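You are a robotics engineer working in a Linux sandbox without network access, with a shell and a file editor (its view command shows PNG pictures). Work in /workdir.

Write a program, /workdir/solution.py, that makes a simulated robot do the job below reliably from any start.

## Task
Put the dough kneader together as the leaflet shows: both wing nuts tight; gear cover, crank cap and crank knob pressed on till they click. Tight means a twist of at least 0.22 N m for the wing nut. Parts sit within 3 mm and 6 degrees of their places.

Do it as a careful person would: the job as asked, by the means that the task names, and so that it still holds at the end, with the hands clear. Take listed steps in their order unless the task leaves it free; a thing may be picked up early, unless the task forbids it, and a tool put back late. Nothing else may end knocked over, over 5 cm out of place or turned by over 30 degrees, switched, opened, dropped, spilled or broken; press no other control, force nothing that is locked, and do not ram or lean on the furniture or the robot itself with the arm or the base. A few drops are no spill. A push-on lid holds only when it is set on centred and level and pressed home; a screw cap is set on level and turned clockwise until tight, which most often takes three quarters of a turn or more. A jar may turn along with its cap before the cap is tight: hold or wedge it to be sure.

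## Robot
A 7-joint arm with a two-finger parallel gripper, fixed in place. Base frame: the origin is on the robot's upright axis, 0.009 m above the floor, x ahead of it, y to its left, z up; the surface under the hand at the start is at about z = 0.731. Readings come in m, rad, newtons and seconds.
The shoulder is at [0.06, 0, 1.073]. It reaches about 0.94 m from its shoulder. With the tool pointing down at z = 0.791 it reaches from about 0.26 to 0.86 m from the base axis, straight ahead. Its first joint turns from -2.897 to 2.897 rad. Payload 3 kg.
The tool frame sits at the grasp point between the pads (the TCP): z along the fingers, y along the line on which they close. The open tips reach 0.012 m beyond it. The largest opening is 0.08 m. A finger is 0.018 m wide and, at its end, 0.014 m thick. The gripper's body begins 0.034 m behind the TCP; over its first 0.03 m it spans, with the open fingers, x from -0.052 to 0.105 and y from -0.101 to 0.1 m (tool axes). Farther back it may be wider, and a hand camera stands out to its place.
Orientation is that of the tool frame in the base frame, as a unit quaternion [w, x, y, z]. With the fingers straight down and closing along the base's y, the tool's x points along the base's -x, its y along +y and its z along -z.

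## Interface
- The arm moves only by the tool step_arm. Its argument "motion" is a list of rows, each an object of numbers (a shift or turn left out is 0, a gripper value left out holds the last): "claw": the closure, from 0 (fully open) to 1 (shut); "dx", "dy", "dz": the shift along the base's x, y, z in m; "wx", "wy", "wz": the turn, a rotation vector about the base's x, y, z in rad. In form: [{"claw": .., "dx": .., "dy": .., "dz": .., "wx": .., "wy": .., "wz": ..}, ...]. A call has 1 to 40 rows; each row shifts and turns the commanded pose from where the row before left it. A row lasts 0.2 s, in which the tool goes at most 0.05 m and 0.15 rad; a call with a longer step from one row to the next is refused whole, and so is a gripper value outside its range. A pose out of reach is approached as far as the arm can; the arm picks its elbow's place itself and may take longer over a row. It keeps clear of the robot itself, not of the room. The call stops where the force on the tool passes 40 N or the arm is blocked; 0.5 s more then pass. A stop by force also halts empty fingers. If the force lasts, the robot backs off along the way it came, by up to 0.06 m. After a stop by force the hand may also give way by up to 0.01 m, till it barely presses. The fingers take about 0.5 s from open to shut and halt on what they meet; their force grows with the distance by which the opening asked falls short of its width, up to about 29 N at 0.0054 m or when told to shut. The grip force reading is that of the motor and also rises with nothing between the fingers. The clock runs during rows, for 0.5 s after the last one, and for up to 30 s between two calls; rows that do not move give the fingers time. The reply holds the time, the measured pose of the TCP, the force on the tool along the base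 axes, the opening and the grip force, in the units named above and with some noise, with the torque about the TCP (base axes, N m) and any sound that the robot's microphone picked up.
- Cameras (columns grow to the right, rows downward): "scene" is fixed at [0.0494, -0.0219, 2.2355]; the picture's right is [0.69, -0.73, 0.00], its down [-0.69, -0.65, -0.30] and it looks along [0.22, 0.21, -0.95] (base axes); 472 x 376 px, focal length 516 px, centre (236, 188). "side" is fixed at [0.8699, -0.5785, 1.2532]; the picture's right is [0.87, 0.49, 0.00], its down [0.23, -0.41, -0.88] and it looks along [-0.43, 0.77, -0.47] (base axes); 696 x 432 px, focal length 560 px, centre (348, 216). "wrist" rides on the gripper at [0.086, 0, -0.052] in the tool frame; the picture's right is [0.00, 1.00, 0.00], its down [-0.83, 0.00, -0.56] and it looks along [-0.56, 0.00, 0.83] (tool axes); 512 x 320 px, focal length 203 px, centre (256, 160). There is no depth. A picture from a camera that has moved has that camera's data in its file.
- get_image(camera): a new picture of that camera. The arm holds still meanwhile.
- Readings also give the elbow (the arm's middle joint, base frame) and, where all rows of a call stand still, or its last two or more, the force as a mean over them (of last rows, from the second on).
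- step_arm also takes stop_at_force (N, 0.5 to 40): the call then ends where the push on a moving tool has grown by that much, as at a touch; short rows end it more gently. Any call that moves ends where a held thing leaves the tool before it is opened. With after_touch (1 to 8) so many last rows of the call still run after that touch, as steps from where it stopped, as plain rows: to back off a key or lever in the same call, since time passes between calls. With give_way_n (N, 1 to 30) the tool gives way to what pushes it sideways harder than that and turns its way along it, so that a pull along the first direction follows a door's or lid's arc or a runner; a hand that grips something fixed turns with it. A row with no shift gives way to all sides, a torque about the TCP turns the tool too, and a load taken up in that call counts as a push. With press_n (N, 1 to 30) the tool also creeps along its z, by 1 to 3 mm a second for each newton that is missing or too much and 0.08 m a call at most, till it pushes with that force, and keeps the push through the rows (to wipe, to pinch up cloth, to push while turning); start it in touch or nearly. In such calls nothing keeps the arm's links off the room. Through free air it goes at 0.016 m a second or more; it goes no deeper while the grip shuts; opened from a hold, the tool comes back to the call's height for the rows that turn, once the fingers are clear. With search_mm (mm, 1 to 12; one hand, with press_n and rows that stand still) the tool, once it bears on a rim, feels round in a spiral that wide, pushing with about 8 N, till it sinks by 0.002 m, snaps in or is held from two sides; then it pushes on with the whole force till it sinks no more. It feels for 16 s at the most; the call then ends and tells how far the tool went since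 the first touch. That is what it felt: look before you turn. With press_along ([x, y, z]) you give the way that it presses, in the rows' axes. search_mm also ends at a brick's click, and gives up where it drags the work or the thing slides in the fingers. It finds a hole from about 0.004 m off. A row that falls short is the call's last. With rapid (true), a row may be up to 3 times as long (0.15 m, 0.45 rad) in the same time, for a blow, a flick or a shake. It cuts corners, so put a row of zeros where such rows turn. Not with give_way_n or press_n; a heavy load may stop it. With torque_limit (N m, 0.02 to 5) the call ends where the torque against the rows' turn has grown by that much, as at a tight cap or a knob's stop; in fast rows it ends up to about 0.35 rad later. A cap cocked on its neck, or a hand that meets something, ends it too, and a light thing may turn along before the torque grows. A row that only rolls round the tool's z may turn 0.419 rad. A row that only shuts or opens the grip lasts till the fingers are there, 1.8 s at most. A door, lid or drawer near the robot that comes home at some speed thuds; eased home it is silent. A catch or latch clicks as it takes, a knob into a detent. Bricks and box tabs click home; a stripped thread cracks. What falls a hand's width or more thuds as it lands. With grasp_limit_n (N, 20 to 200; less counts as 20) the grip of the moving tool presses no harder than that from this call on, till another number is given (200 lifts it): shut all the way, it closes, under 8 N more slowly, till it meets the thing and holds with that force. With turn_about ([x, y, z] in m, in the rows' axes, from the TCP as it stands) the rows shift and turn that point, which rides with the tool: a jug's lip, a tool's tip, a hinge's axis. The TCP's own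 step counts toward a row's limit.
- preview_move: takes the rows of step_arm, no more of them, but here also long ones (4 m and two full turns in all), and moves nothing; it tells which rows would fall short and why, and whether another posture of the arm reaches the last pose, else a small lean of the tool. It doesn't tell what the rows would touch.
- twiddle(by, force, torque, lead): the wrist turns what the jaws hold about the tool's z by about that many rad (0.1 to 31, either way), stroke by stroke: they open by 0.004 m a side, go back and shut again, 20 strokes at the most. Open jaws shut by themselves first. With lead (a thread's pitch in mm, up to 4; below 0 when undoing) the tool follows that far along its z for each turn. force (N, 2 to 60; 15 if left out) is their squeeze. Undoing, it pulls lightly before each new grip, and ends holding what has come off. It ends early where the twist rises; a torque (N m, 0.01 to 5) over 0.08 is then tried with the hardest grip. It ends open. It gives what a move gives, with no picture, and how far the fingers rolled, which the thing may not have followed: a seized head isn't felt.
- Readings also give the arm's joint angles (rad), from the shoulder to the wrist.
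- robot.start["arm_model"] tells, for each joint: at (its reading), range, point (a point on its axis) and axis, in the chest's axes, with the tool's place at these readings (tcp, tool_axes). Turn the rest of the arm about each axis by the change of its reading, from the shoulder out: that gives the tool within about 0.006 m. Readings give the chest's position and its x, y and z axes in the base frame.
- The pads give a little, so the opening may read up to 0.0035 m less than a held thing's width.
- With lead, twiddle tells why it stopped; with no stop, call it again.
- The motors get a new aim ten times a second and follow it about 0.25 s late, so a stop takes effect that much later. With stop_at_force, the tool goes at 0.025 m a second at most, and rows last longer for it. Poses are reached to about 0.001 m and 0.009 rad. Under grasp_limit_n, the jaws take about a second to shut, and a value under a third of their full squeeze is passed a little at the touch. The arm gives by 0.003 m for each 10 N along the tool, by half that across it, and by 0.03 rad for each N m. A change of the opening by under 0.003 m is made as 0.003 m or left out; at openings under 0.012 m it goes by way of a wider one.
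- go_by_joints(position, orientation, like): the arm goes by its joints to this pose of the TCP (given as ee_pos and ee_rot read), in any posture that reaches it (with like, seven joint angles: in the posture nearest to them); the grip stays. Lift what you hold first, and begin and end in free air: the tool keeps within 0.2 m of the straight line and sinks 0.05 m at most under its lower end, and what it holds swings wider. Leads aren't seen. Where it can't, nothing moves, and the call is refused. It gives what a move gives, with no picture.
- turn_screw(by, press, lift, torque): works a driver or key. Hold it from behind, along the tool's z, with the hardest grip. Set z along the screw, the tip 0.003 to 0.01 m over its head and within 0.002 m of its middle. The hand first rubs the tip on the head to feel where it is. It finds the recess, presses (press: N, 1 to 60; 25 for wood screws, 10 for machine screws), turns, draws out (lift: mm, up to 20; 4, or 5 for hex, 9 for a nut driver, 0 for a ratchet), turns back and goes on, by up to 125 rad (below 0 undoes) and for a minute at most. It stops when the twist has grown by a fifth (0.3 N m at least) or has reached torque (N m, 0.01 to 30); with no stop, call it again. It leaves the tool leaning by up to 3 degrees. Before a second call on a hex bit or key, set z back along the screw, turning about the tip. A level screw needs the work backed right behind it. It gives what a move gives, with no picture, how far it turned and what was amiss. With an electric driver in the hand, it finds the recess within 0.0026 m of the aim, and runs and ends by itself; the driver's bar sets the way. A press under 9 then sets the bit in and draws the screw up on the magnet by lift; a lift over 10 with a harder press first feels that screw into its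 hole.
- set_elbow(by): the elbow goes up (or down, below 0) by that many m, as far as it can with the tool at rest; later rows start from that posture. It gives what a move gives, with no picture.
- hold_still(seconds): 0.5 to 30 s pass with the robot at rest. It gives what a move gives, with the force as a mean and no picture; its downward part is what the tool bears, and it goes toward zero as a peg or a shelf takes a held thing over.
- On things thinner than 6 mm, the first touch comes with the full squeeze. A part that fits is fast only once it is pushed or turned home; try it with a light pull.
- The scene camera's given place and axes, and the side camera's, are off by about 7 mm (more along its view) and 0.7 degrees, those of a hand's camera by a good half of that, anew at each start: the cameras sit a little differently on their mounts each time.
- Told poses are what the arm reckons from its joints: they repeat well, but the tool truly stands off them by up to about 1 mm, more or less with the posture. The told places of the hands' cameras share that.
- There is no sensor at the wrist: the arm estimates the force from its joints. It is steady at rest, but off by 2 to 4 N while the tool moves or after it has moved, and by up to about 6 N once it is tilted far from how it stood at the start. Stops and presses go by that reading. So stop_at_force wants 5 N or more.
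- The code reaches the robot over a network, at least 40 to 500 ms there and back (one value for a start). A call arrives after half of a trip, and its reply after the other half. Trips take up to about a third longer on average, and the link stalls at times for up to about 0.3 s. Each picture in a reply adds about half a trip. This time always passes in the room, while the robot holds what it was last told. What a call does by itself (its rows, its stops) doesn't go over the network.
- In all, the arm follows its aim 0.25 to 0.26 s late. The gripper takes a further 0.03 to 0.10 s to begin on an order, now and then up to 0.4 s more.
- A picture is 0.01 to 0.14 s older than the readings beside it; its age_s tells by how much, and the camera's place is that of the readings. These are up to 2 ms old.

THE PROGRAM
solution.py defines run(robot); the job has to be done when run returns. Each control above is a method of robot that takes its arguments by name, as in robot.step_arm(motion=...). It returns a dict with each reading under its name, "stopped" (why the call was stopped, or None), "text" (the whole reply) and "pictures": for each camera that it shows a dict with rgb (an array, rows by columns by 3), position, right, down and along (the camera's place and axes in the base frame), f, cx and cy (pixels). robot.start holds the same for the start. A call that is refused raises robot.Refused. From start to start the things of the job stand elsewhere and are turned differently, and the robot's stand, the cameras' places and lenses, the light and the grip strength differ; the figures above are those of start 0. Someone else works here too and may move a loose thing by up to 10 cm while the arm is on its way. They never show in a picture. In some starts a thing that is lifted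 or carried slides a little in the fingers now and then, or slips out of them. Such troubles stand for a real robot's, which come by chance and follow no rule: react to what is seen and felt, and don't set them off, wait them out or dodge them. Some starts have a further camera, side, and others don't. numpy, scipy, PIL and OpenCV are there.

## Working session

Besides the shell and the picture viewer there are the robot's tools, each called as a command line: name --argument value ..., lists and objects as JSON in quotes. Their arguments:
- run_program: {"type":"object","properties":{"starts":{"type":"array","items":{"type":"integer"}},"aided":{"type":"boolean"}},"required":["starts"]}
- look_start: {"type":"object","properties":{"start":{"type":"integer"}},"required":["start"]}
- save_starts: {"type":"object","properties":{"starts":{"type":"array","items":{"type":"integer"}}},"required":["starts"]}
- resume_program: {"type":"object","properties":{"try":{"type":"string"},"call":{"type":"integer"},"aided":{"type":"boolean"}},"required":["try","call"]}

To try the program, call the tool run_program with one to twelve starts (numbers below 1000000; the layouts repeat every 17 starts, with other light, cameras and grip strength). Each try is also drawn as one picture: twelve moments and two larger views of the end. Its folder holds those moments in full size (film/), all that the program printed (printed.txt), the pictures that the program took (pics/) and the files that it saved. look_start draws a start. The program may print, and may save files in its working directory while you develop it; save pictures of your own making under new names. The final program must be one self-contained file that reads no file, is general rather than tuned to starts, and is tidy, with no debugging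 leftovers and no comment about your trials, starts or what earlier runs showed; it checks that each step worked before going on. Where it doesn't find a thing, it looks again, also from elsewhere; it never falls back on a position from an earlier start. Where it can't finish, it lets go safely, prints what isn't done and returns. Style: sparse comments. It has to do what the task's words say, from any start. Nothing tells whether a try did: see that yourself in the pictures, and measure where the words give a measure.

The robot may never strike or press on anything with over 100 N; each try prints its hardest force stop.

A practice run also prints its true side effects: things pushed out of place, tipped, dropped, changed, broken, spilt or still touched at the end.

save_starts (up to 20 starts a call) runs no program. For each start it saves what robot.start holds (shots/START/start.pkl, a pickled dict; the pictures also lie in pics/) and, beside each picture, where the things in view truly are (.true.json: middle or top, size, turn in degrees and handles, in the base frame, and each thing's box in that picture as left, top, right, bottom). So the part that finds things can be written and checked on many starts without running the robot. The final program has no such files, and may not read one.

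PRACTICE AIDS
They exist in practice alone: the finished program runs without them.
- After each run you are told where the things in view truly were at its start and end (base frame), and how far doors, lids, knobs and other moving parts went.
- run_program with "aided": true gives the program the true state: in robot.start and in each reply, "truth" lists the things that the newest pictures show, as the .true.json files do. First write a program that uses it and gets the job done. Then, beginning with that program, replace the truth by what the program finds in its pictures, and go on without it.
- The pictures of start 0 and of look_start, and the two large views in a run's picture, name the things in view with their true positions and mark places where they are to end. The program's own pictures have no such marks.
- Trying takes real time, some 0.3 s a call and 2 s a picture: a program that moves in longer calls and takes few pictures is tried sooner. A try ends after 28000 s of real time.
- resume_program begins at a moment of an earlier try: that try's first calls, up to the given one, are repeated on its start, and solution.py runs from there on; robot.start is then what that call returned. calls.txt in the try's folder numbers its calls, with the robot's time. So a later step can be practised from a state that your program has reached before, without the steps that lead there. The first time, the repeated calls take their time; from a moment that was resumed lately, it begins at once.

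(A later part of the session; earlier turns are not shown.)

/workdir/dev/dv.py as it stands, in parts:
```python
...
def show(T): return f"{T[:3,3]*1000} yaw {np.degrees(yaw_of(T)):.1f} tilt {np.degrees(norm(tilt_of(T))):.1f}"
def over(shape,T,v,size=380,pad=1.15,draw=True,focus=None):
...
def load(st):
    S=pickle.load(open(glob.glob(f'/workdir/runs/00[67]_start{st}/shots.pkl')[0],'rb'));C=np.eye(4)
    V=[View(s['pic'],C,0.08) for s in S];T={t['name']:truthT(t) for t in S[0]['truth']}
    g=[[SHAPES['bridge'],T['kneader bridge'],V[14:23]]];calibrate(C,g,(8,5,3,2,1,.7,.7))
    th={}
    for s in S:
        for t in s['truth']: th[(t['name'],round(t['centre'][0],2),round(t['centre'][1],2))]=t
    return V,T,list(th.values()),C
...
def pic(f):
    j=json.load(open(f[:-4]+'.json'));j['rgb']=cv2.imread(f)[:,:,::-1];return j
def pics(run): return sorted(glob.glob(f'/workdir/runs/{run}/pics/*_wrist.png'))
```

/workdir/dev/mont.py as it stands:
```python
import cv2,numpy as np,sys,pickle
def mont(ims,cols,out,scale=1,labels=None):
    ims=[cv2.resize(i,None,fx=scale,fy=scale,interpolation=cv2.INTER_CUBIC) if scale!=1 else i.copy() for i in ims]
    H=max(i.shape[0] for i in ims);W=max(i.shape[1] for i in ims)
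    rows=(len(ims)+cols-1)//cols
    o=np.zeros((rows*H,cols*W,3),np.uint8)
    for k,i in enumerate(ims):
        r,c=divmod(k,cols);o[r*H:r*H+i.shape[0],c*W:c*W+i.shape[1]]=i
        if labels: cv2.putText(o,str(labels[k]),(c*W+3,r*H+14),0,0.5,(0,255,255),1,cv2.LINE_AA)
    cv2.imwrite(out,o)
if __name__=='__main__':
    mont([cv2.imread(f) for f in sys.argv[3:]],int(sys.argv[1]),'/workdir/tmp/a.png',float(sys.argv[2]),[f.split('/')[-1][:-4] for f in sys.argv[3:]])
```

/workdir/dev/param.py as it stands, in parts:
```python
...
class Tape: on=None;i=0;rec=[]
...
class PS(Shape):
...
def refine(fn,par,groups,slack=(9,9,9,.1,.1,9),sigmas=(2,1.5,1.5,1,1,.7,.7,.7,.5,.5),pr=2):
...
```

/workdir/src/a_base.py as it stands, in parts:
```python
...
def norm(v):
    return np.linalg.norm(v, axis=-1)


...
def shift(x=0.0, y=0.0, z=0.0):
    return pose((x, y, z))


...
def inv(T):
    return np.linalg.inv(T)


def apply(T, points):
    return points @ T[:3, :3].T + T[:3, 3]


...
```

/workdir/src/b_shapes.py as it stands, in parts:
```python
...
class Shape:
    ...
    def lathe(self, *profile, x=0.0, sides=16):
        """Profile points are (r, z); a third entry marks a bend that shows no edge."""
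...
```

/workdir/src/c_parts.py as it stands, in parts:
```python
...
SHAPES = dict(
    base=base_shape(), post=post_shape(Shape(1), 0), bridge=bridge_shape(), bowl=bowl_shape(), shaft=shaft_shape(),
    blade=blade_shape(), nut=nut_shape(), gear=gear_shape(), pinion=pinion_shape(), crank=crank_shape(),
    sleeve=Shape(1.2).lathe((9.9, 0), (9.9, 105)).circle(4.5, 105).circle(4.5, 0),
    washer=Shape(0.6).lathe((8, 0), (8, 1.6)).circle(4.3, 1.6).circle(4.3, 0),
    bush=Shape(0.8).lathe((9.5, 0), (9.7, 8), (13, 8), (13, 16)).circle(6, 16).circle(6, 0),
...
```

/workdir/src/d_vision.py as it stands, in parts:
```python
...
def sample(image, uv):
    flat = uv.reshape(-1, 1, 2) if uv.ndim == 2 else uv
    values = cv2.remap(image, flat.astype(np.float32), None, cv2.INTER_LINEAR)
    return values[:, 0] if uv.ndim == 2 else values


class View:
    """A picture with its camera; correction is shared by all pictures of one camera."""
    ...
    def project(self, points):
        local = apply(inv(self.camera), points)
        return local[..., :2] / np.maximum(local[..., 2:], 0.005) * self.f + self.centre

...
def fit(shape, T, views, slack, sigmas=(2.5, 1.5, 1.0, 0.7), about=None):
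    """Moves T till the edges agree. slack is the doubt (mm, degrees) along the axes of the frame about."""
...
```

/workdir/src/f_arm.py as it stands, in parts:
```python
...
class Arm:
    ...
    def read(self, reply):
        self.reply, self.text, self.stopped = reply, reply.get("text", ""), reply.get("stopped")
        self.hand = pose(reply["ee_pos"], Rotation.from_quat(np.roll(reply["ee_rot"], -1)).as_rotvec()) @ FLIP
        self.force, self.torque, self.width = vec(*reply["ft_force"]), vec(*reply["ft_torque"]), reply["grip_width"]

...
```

```bash
cd /workdir && grep -E "closeup|in hand|closed|seen|^base|placed" runs/015_start4/log.txt | cut -c1-150; ls tmp | head -80
```

```text
base [ 0.57 -0.14 -0.61] yaw -0.0 tilt [-0.  0.] 0.8177809321565142
closeup bowl [ 1.17 -1.54 -1.38] yaw -0.0 tilt [-1.9 -0.4] | [-410.72   61.28    8.13] yaw 54.4 tilt [-0.  -0.4] 0.73
 closed 0.0037 [-1.3  0.7  1.8] [  0.59  66.75 -96.68] yaw -90.3 tilt [-9.7  0.2]
   in hand [ 2.26 -1.6  -1.23] yaw -0.0 tilt [ 0.6 -0.2] 0.71 0.0037
   in hand [ 1.66 -0.59 -0.92] yaw 0.0 tilt [-1.2 -0. ] 0.54 0.003
 placed [0.47 0.53 0.8 ] yaw -0.0 tilt [0. 0.] 0.57
seen bowl [ 1.27  0.37 20.73] yaw -45.0 tilt [ 0. -0.] 0.5491308044328203
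closeup shaft [ 1.   -0.6  -0.71] yaw 2.1 tilt [-0.  -0.1] | [-209.82  -20.7     7.98] yaw 61.0 tilt [-0.2  0. ] 0.75
 closed 0.01 [-0.9  0.7  1.1] [   1.03   -0.08 -117.85] yaw -90.3 tilt [ 0.  -0.3]
   in hand [-0.24  0.44  0.01] yaw 0.3 tilt [-0.2  0.1] 0.77 0.01
   in hand [-1.    0.24  0.52] yaw -0.4 tilt [-0.2 -0.2] 0.72 0.01
 placed [0.15 2.88 0.15] yaw 3.4 tilt [ 0. -0.] 0.16
seen shaft [-1.49 -3.16 29.93] yaw -11.3 tilt [-0.6  1.9] 0.24830816301087374
closeup blade [-0.21 -1.05 -0.99] yaw -0.1 tilt [-0.  -0.2] | [-344.89 -107.88    8.13] yaw 159.3 tilt [-0.3  0. ] 0.79
 closed 0.0208 [-0.2  0.6  1.4] [  0.19  -0.28 -48.87] yaw 44.9 tilt [ 0.  -0.2]
   in hand [0.04 0.41 0.05] yaw 0.1 tilt [0.3 0.2] 0.72 0.0208
   in hand [-0.16  0.08 -3.13] yaw -0.4 tilt [0.4 0.1] 0.72 0.0205
 placed [ 0.13  0.75 -0.07] yaw 3.3 tilt [ 0. -0.] 0.29
closeup sleeve [ 1.11 -0.7  -0.86] yaw 0.0 tilt [-0.2  0.1] | [-215.4   109.68    7.4 ] yaw 52.6 tilt [-0.2  0.2] 0.88
 closed 0.0198 [-0.5  1.2  0.9] [  0.73  -0.42 -98.07] yaw -75.0 tilt [-0.2 -0.4]
   in hand [-0.39  0.3   0.61] yaw -0.0 tilt [-0.  -0.4] 0.91 0.0198
   in hand [-0.02  0.12  0.37] yaw -0.0 tilt [-0.2 -0.3] 0.84 0.0198
 placed [ 0.63 -0.07 -0.85] yaw 0.0 tilt [0. 0.] 0.78
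closeup sleeve [ 0.55 -0.74 -0.82] yaw -0.0 tilt [-0.   0.3] | [-212.68   44.56    7.39] yaw 67.0 tilt [-0.2  0.2] 0.88
 closed 0.0185 [-0.8  1.  -0.6] [ -0.06  -0.94 -97.67] yaw -45.0 tilt [-0.3  0.1]
   in hand [0.82 0.66 0.02] yaw 0.0 tilt [0.1 0. ] 0.94 0.0185
   in hand [-0.08  0.2   0.14] yaw -0.0 tilt [-0.3 -0.6] 0.81 0.0185
 placed [ 0.14 -0.06 -0.73] yaw 0.0 tilt [ 0. -0.] 0.85
closeup bridge [-0.46 -0.6  -0.37] yaw -0.1 tilt [0.3 0.2] | [384.13  10.15  20.22] yaw 92.5 tilt [-0.1  0.2] 0.86
 closed 0.0578 [-1.1 -0.4 -0.4] [-0.26 -0.11 -7.47] yaw -0.1 tilt [ 0.4 -0.2]
   in hand [-0.09  0.44  0.34] yaw 0.0 tilt [-0.1 -0.3] 0.94 0.0578
   in hand [0.17 0.46 0.3 ] yaw 0.1 tilt [ 0.2 -0.1] 0.85 0.0578
 placed [-0.45  1.42  1.07] yaw -0.1 tilt [-0. -0.] 0.84
seen bridge [  0.36   0.29 125.53] yaw -0.2 tilt [ 0.6 -0.1] 0.8337403713916358
closeup washer [ 0.38 -0.5  -0.39] yaw 0.0 tilt [-0.3  0.4] | [ 204.95 -127.61   16.41] yaw 61.8 tilt [0.4 0.1] 0.81
 closed 0.0147 [-0.9  1.4  1.7] [ 0.06 -0.07 -7.75] yaw -30.0 tilt [-0.1  0.1]
   in hand [ 0.26  0.46 -0.72] yaw -0.0 tilt [-0.4 -1.1] 0.87 0.0147
   in hand [-0.76  0.38  0.18] yaw -0.0 tilt [ 0.8 -0.1] 0.63 0.0147
 placed [-0.63  0.28  0.12] yaw -0.0 tilt [-0. -0.] 0.67
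closeup nut [-1.36  0.13 -0.4 ] yaw 0.3 tilt [-0.4  0.7] | [ 299.42 -111.23    7.71] yaw 153.5 tilt [-0.3  0.9] 0.60
 closed 0.015 [-1.   0.8  1.7] [ -0.08  -0.38 -14.24] yaw -0.0 tilt [-0.1 -0.1]
   in hand [ 0.16  0.59 -0.13] yaw -0.3 tilt [-0.1  1. ] 0.56 0.015
   in hand [-0.24  0.21 -1.96] yaw -0.6 tilt [-0.  -0.3] 0.61 0.015
a.png
arm0.py
b.png
c1.py
c2.py
c3.py
c4.py
c5.py
d1.py
e1.py
e2.py
e3.py
e4.py
e5.py
e6.py
e7.py
m2.py
m3.py
r1.py
r2.py
r3.py
r4.py
r5.py
scene_0.png
scene_9.png
side_0.png
side_12.png
side_6.png
tab.py
tri.py
v1.py
```

```bash
cd /workdir && grep -n -A14 "closeup bowl" runs/015_start4/log.txt | cut -c1-120 | tail -11; cat > tmp/v1.py <<'E'
exec(open('dev/dv.py').read())
d=pickle.load(open('runs/015_start4/state_nutB.pkl','rb'));C=d['seat'];B=d['things'][0][1]['T']
P=pics('015_start4')
ims=[cv2.imread(P[k])[::-1,::-1] for k in (21,22,23,24,25,26,28,29,37)]
cv2.imwrite('tmp/a.png',np.vstack([np.hstack(ims[k:k+3]) for k in (0,3,6)]))
E
python3 tmp/v1.py
```

```text
6-   in hand [ 1.66 -0.59 -0.92] yaw 0.0 tilt [-1.2 -0. ] 0.54 0.003
7-  settled [-0.49 -0.14  8.2 ] yaw 0.2 tilt [0.3 0. ] [-1.3  0.   0.9]
8-  lower False [-0.42  0.57  7.64] yaw 0.3 tilt [0.4 0.3] [-1.9  0.3 -0.1] stopped in row 4: the force on the tool chan
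9-  lower False [-0.63  0.79  7.59] yaw 0.3 tilt [0.6 0.3] [-1.5  1.2  0. ] stopped in row 4: the force on the tool chan
10-  lower False [-0.91  0.01  7.55] yaw 0.3 tilt [0.6 0.4] [ 0.3  0.8 -0.2] stopped in row 4: the force on the tool cha
11-  lower False [0.07 0.63 7.07] yaw 0.4 tilt [0.5 0.3] [-2.3  1.  -1.4] stopped in row 4: the force on the tool change
12-  lower False [-2.35  0.9   7.31] yaw 0.1 tilt [0.3 0.4] [-0.7  0.7 -1.7] stopped in row 4: the force on the tool cha
13-  lower False [ 0.34 -0.34  7.08] yaw 0.2 tilt [0.4 0.1] [-1.1  0.7 -0.6] stopped in row 4: the force on the tool cha
14-  lower False [0.3 1.2 7.3] yaw 0.2 tilt [0.3 0. ] [-1.6  0.7 -1.5] stopped in row 3: the force on the tool changed b
15-  lower False [-1.14 -0.21  6.68] yaw 0.2 tilt [0.4 0.1] [-0.6  0.4 -0.9] stopped in row 5: the force on the tool cha
16-  press 8 {} [ 0.76 -0.24  6.81] yaw 0.3 tilt [0.3 0.4] [-3.1  0.3  5.7] 
```

View /workdir/tmp/a.png

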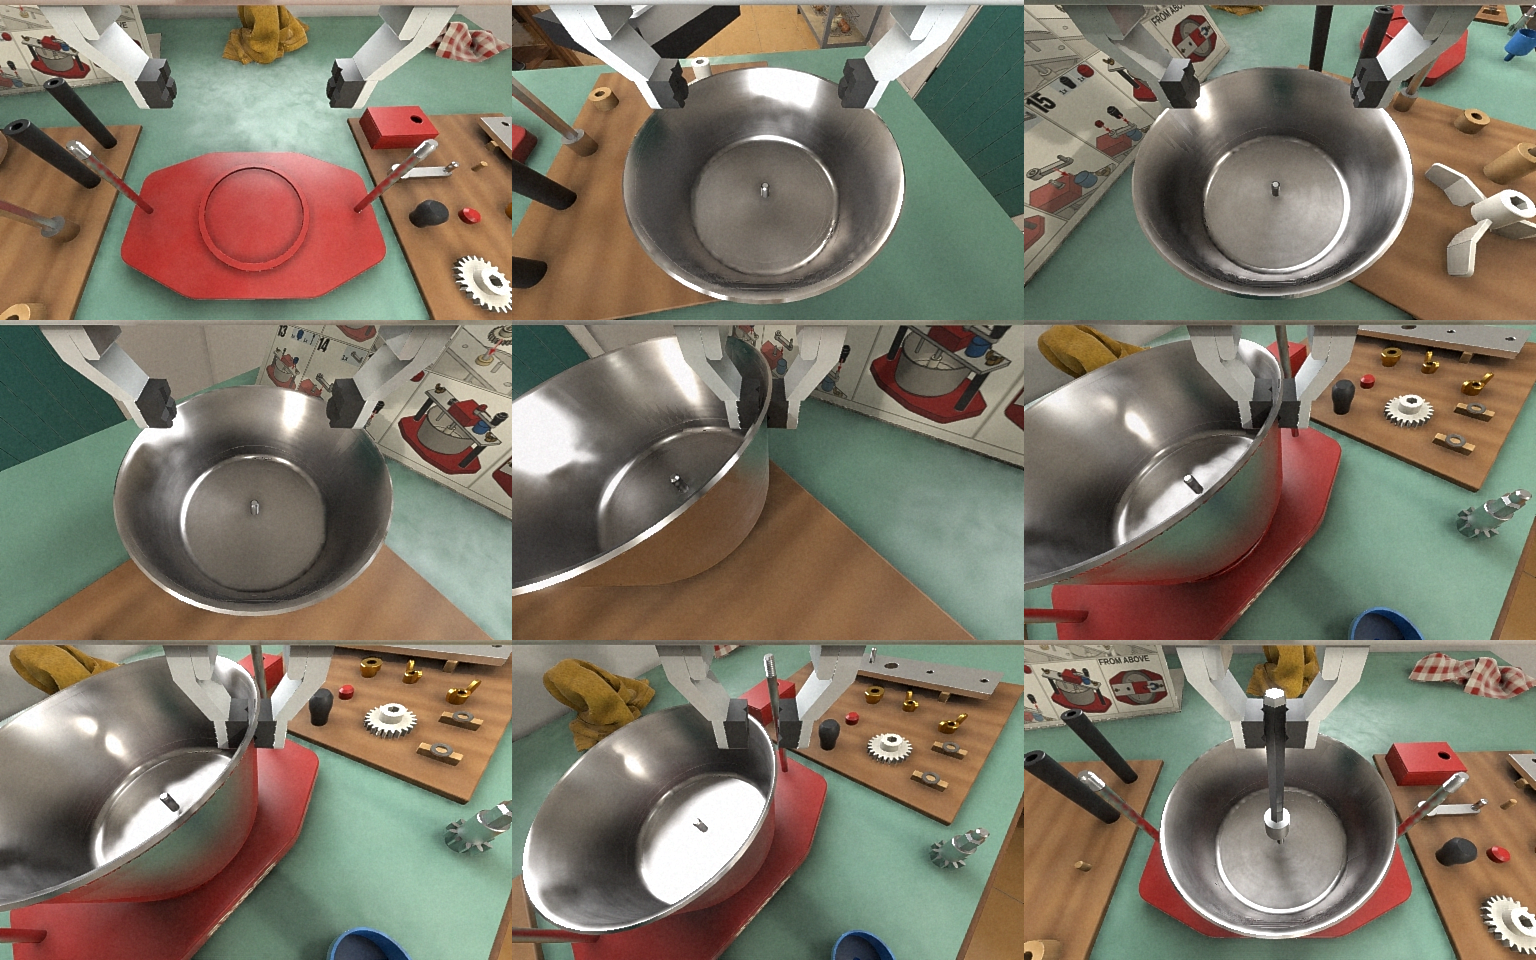

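```bash
cd /workdir && cat dev/param.py | head -50; cat > tmp/v1.py <<'E'
exec(open('dev/dv.py').read())
d=pickle.load(open('runs/015_start4/state_nutB.pkl','rb'));C=d['seat'];B=d['things'][0][1]['T']
P=pics('015_start4');S=SHAPES['bowl']
V=[View(pic(P[k]),C,.08) for k in (22,23,24)]
T,m=fit(S,B@shift(-.4107,.0613,.008),V,(3,3,3,3,3,0));print(show(inv(B)@T),m)
v=View(pic(P[25]),C,.003);T2,m=fit(S,T,[v],(3,3,3,3,3,0));print(show(inv(B)@T2),m)
ims=[over(S,T,V[0],760,1.02),over(S,T2,v,760,1.,focus=S.cloud[v.project(apply(T2,S.cloud))[:,0]<512])]
cv2.imwrite('tmp/a.png',np.hstack(ims))
E
python3 tmp/v1.py
```

```text
from dv import *
import dv
class Tape: on=None;i=0;rec=[]
def cnt(n):
    if Tape.on=='rec': Tape.rec.append(n)
    if Tape.on=='play': n=Tape.rec[Tape.i];Tape.i+=1
    return n
class PS(Shape):
    def _between(self,a,b,step):
        c=max(1,int(round(norm(b-a)/step)))
        if step==self.step: c=cnt(c)
        return a+np.outer((np.arange(c)+.5)/c,b-a)
    def circle(self,r,z,x=0.):
        c=cnt(max(14,int(TURN*r*MM/self.step)));return self.line(at_height(polygon(r/np.cos(np.pi/c),c)+(x,0),z))
    def allp(self,eye):
        way=eye-self.walls[:,:3];r,s=self.walls[:,3],self.walls[:,4]
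        c=np.clip((r+s*way[:,2])/np.maximum(norm(way[:,:2]),1e-6),-1,1);P=[self.points]
        for side in (-1,1):
            a=np.arctan2(way[:,1],way[:,0])+side*np.arccos(c);P.append(self.walls[:,:3]+np.c_[np.cos(a),np.sin(a),0*a]*r[:,None])
        return np.vstack(P)
from scipy.spatial import cKDTree
def refine(fn,par,groups,slack=(9,9,9,.1,.1,9),sigmas=(2,1.5,1.5,1,1,.7,.7,.7,.5,.5),pr=2):
    names=list(par);x=np.array([par[n] for n in names],float);x0=x.copy();n=len(x);T0=[g[0].copy() for g in groups]
    for sg in sigmas:
        Tape.on='rec';Tape.rec=[];sh=fn(**dict(zip(names,x)));D=[]
        for k in range(n):
            Tape.on='play';Tape.i=0;y=x.copy();y[k]+=1e-3;D.append(fn(**dict(zip(names,y))))
        Tape.on=None
        N=n+6*len(groups);H=np.zeros((N,N));g=np.zeros(N);H[:n,:n]=np.eye(n)/pr**2;g[:n]=(x0-x)/pr**2
        for gi,gr in enumerate(groups):
            T,V=gr[:2];ix=np.r_[0:n,n+6*gi:n+6*gi+6];p=1/(vec(*(gr[2] if len(gr)>2 else slack))*np.repeat((MM,np.pi/180),3)+1e-7)**2;d=inv(T0[gi])@T
            H[ix[n:],ix[n:]]+=p;g[ix[n:]]-=p*np.r_[d[:3,3],turn_of(d)]
            for L in outlines(sh,T,V):
                L.search(T,2.5*sg);J,_,gap,w=L.pull(T,sg);eye=apply(inv(T),L.view.camera[:3,3]);P=sh.allp(eye);i=cKDTree(P).query(L.points)[1]
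                J=np.c_[np.array([((d.allp(eye)-P)[i]*J[:,:3]).sum(1)/1e-3 for d in D]).T,J];w=w/sg**2
                H[np.ix_(ix,ix)]+=(J.T*w)@J/1.3;g[ix]+=J.T@(w*gap)
        s=np.linalg.solve(H,g);x+=s[:n]
        for gi,gr in enumerate(groups): gr[0]=gr[0]@pose(*s[n+6*gi:n+6*gi+6].reshape(2,3))
    sd=np.sqrt(np.diag(np.linalg.inv(H)))
    print(' '.join(f'{a}={b:.2f}'+('?' if c>.25 else '') for a,b,c in zip(names,x,sd)))
    for t,gr in zip(T0,groups): print('    ',show(inv(t)@gr[0]),'m %.2f'%match(outlines(sh,gr[0],gr[1]),gr[0]))
    return sh
[-410.7    61.26    8.09] yaw -0.0 tilt 0.4 0.7348006576361144
[-412.33   63.12    7.64] yaw -0.0 tilt 0.6 0.7080816018976278
```

View /workdir/tmp/a.png

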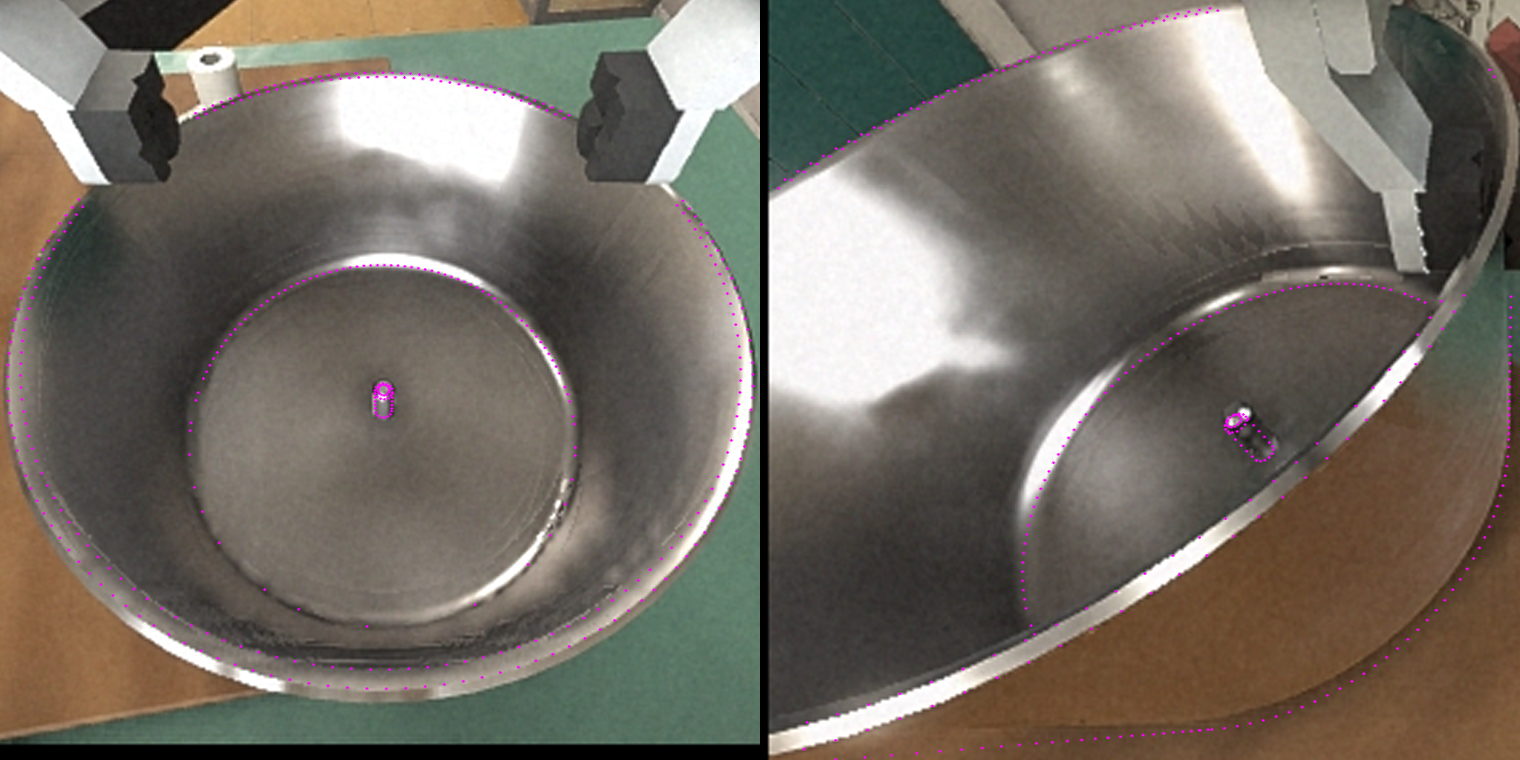

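```bash
cd /workdir && cat > tmp/v1.py <<'E'
import sys;sys.path.insert(0,'dev')
from param import *
d=pickle.load(open('runs/015_start4/state_nutB.pkl','rb'));C=d['seat'];B=d['things'][0][1]['T']
P=pics('015_start4');S=SHAPES['bowl']
V=[View(pic(P[k]),C,.08) for k in (22,23,24)]
T,m=fit(S,B@shift(-.4107,.0613,.008),V,(3,3,3,0,0,0));print(show(inv(B)@T),m)
V+=[View(pic(P[k]),C,.08) for k in (5,6,7,8,9)]
v=View(pic(P[25]),C,.003)
def fn(r2,z2,r3,z3,r4,r6,z6,rp,zp): return PS(3).lathe((55,0),(55,6,0),(r2-3,6,0),(r2,z2,0),(r3,z3),(r4,z3),(r6+1.5,z6+3,0),(r6,z6),sides=40).lathe((rp,10),(rp,zp-1),(rp-1,zp))
G=[[T,V]]
S=refine(fn,dict(r2=71,z2=10,r3=84.5,z3=90.4,r4=82,r6=68,z6=10,rp=3,zp=29),G,slack=(3,3,.01,.1,.1,0));T=G[0][0]
ims=[over(S,T,V[0],760,1.02),over(S,T,v,760,1.,focus=S.cloud[v.project(apply(T,S.cloud))[:,0]<512])]
pin=S.cloud[norm(S.cloud[:,:2])<.005]
row=[over(S,T,x,304,1.5,focus=pin,draw=dr) for x,dr in ((V[1],0),(V[1],1),(v,1))]+[over(S,T,x,304,1.05) for x in (V[3],V[7])]
cv2.imwrite('tmp/a.png',np.vstack([np.hstack(ims),np.hstack(row)]))
E
python3 tmp/v1.py
```

```text
[-411.1    61.39    8.05] yaw 0.0 tilt 0.0 0.7339508218440816
r2=70.08? z2=9.86? r3=84.42 z3=90.29 r4=82.86 r6=68.98 z6=10.38 rp=3.15 zp=27.44?
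     [-0.02 -0.23 -0.  ] yaw -0.0 tilt 0.3 m 0.74
```

View /workdir/tmp/a.png

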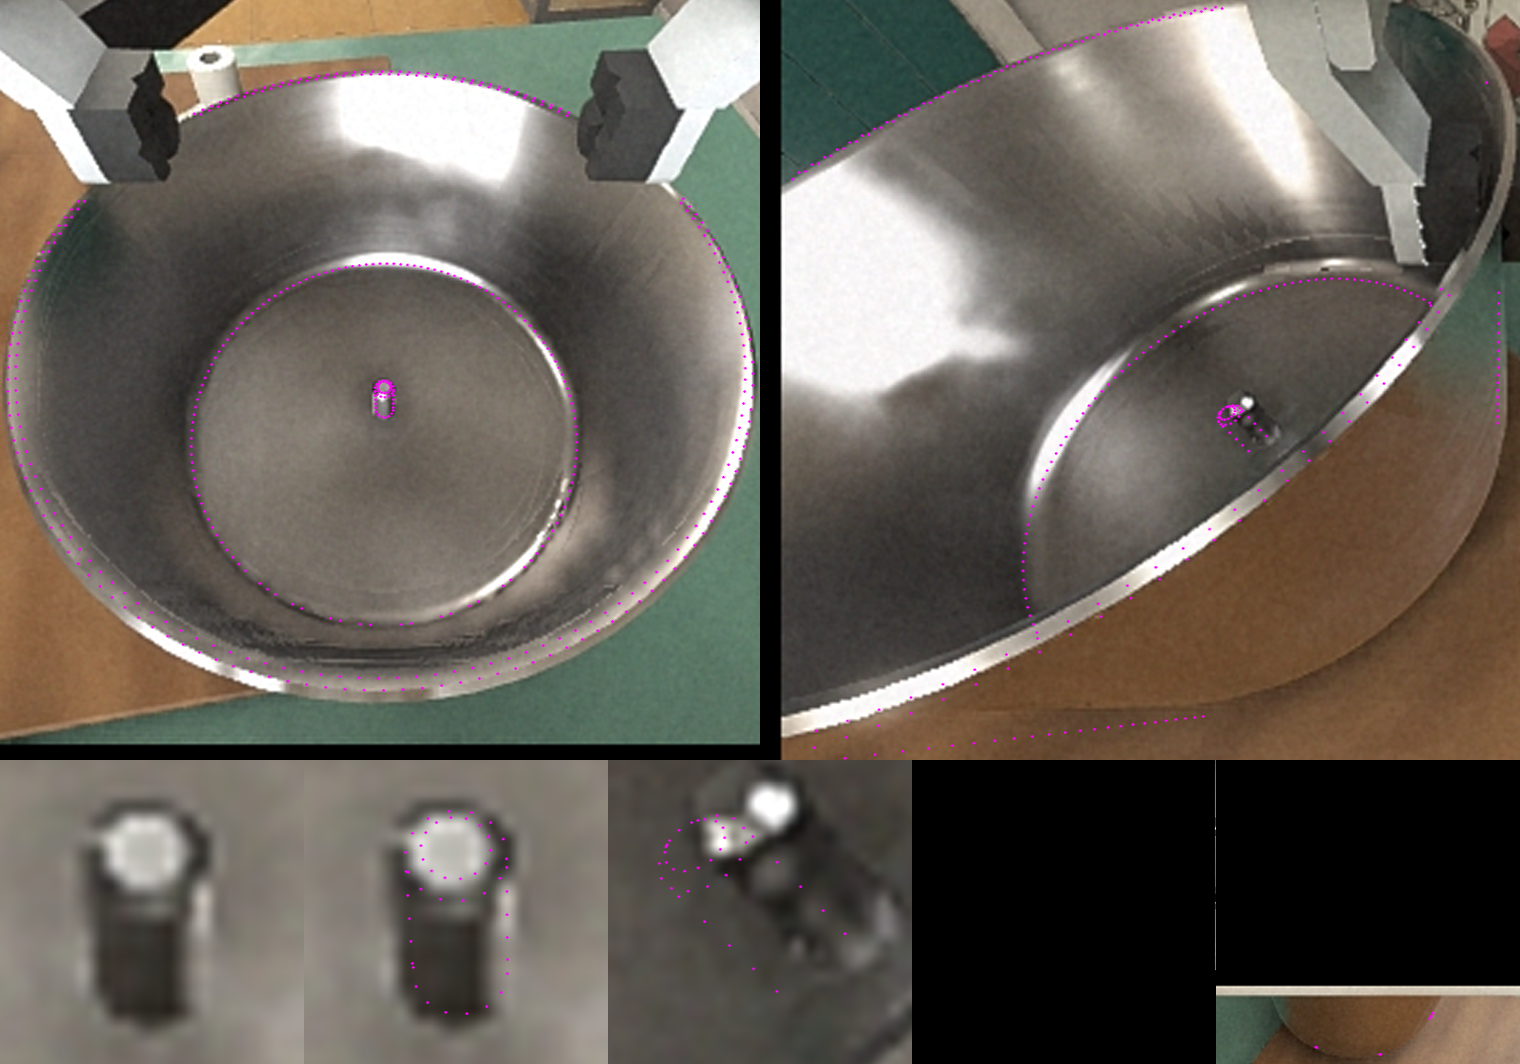

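```bash
cd /workdir && cat > tmp/v1.py <<'E'
import sys;sys.path.insert(0,'dev')
from param import *
d=pickle.load(open('runs/015_start4/state_nutB.pkl','rb'));C=d['seat'];B=d['things'][0][1]['T']
P=pics('015_start4');S=SHAPES['bowl']
V=[View(pic(P[k]),C,.08) for k in (22,23,24)]
T,m=fit(S,B@shift(-.4107,.0613,.008),V,(3,3,3,0,0,0))
W=[View(pic(P[k]),C,.08) for k in range(4,22)]
W=[w for w in W if (sample(w.free,w.project(apply(T,S.cloud)))==255).mean()>.8];print(len(W))
v=View(pic(P[25]),C,.003)
ims=[over(S,T,w,500,1.05) for w in W[:3]]
a=cv2.imread(P[27])[::-1,::-1];b=cv2.imread(P[29])[::-1,::-1]
row=[cv2.resize(a[0:170,170:340],(500,500),interpolation=2),cv2.resize(a[120:320,0:200],(500,500),interpolation=2),cv2.resize(cv2.imread(P[23])[::-1,::-1][160:320,110:270],(500,500),interpolation=2)]
cv2.imwrite('tmp/a.png',np.vstack([np.hstack(ims),np.hstack(row)]))
E
python3 tmp/v1.py
```

```text
2Traceback (most recent call last):
  File "/workdir/tmp/v1.py", line 13, in <module>
    cv2.imwrite('tmp/a.png',np.vstack([np.hstack(ims),np.hstack(row)]))
                            ~~~~~~~~~^^^^^^^^^^^^^^^^^^^^^^^^^^^^^^^^^
    return _nx.concatenate(arrs, 0, dtype=dtype, casting=casting)
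           ~~~~~~~~~~~~~~~^^^^^^^^^^^^^^^^^^^^^^^^^^^^^^^^^^^^^^^
ValueError: all the input array dimensions except for the concatenation axis must match exactly, but along dimension 1, the array at index 0 has size 1000 and the array at index 1 has size 1500
```

View /workdir/tmp/a.png

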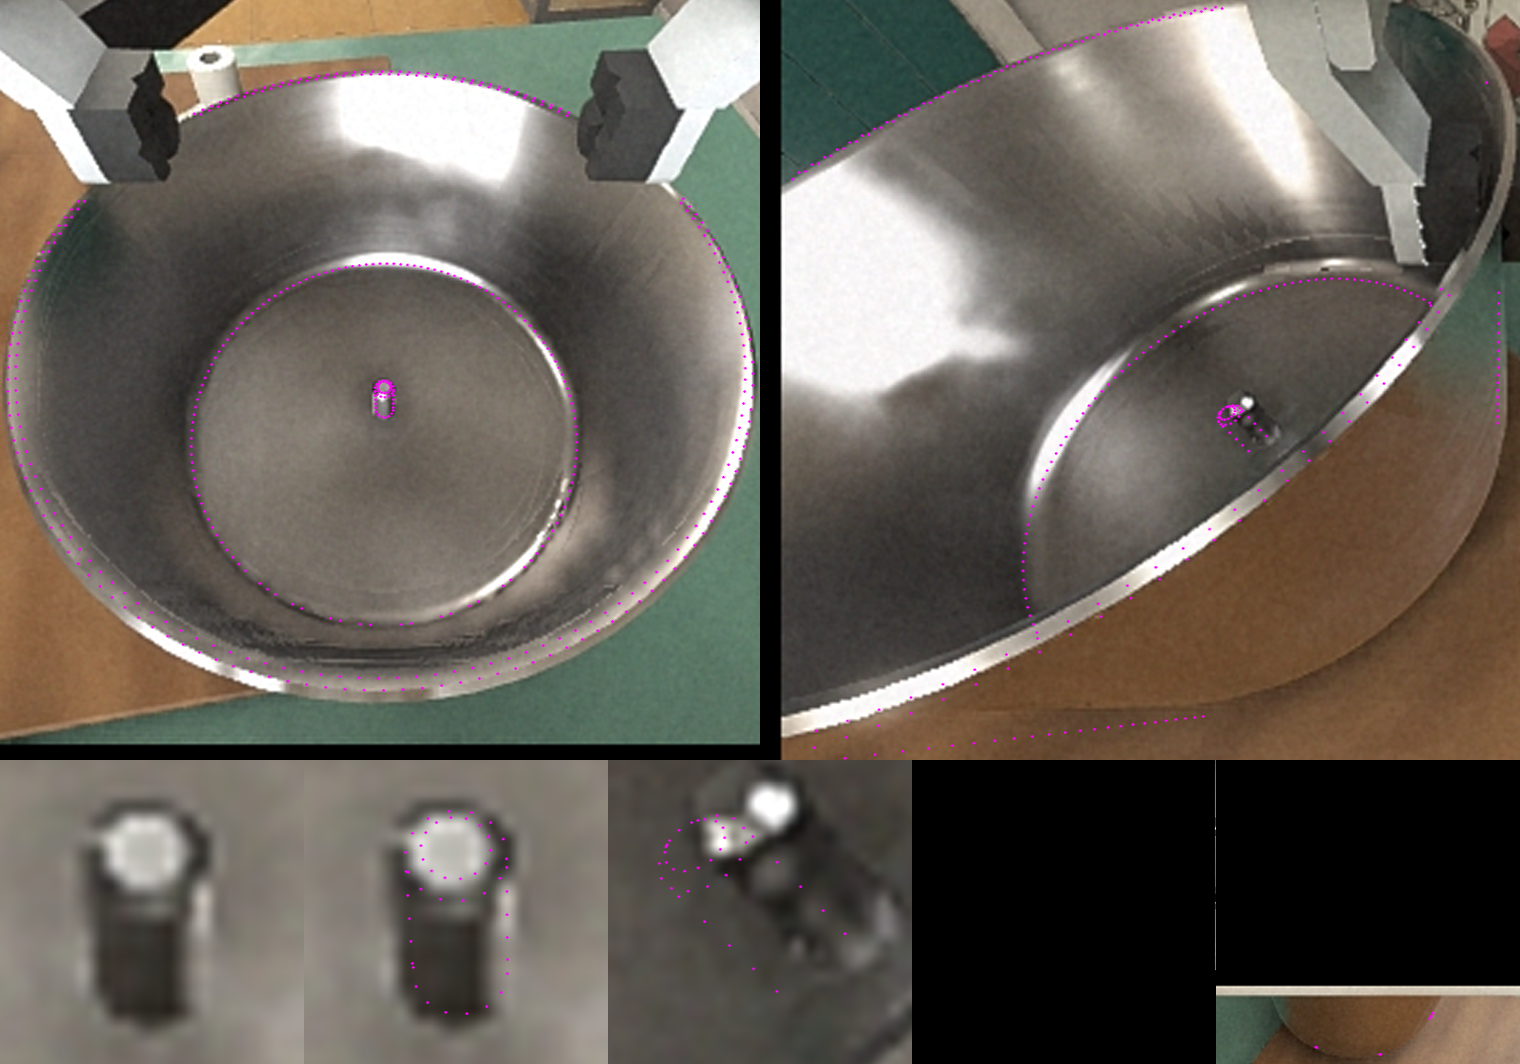

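```bash
cd /workdir && sed -i 's/np.vstack(\[np.hstack(ims),np.hstack(row)\])/np.hstack(row)/' tmp/v1.py && python3 tmp/v1.py
```

```text
2
```

View /workdir/tmp/a.png

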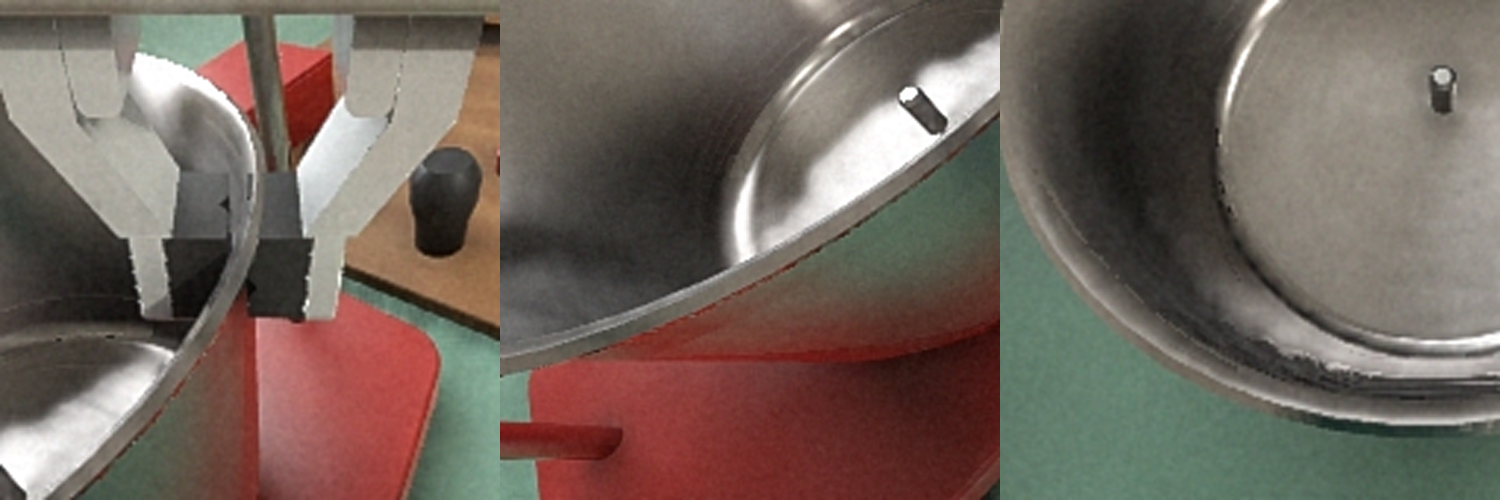

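```bash
cd /workdir && cat > tmp/v1.py <<'E'
import sys;sys.path.insert(0,'dev')
from param import *
d=pickle.load(open('runs/015_start4/state_nutB.pkl','rb'));C=d['seat'];B=d['things'][0][1]['T']
P=pics('015_start4')
def fn(r2,z2,r3,z3,r4,r6,z6,rp,zp): return PS(1.5).lathe((55,0),(55,z2,0),(r2,z2),(r3,z3),(r4,z3),(r6,z6),sides=40).lathe((rp,z6),(rp,zp-1.5,0),(rp-1.2,zp))
par=dict(r2=70,z2=7,r3=85,z3=90.3,r4=82,r6=68,z6=10,rp=4,zp=29)
Tape.on=None;S=fn(**par)
V=[View(pic(P[k]),C,.08) for k in (22,23,24)]
T,m=fit(S,B@shift(-.4107,.0613,.008),V,(3,3,0,0,0,0))
G=[[T,V,(3,3,.001,.01,.01,0)]]
v=View(pic(P[25]),C,.003);h=shift(y=-.003)@inv(v.hand)@T
for k in (25,26,27,28):
    v=View(pic(P[k]),C,.003);G.append([fit(S,v.hand@h,[v],(3,3,3,3,3,0),(5,3,2,1))[0],[v],(3,3,3,3,3,0)])
S=refine(fn,par,G);
for g in G[1:]: print(show(inv(g[1][0].hand)@g[0]),show(inv(g[0])@g[1][0].hand))
ims=[over(S,g[0],g[1][0],760,1.,focus=S.cloud[g[1][0].project(apply(g[0],S.cloud))[:,0]<512]) for g in (G[0],G[3])]
cv2.imwrite('tmp/a.png',np.hstack(ims))
E
python3 tmp/v1.py
```

```text
r2=70.22 z2=11.00? r3=84.70 z3=90.42 r4=82.15 r6=68.75 z6=9.81 rp=3.61 zp=28.77
     [ 0.1  -0.21 -0.  ] yaw 0.0 tilt 0.0 m 0.75
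     [1.69 0.21 0.83] yaw -0.0 tilt 0.3 m 0.80
     [1.66 0.   0.66] yaw -0.0 tilt 0.5 m 0.60
     [1.42 0.3  0.77] yaw 0.0 tilt 1.1 m 0.80
     [1.32 0.35 0.41] yaw -0.0 tilt 0.3 m 0.78
[  3.69  65.17 -96.82] yaw -144.7 tilt 9.4 [49.15 63.44 84.83] yaw 144.7 tilt 9.4
[  1.67  63.03 -98.13] yaw -144.7 tilt 11.1 [48.56 64.52 84.16] yaw 144.7 tilt 11.1
[  3.52  63.35 -98.35] yaw -144.8 tilt 10.4 [50.26 62.37 85.35] yaw 144.8 tilt 10.4
[  5.36  63.46 -97.94] yaw -144.7 tilt 10.2 [50.22 62.19 85.2 ] yaw 144.7 tilt 10.2
```

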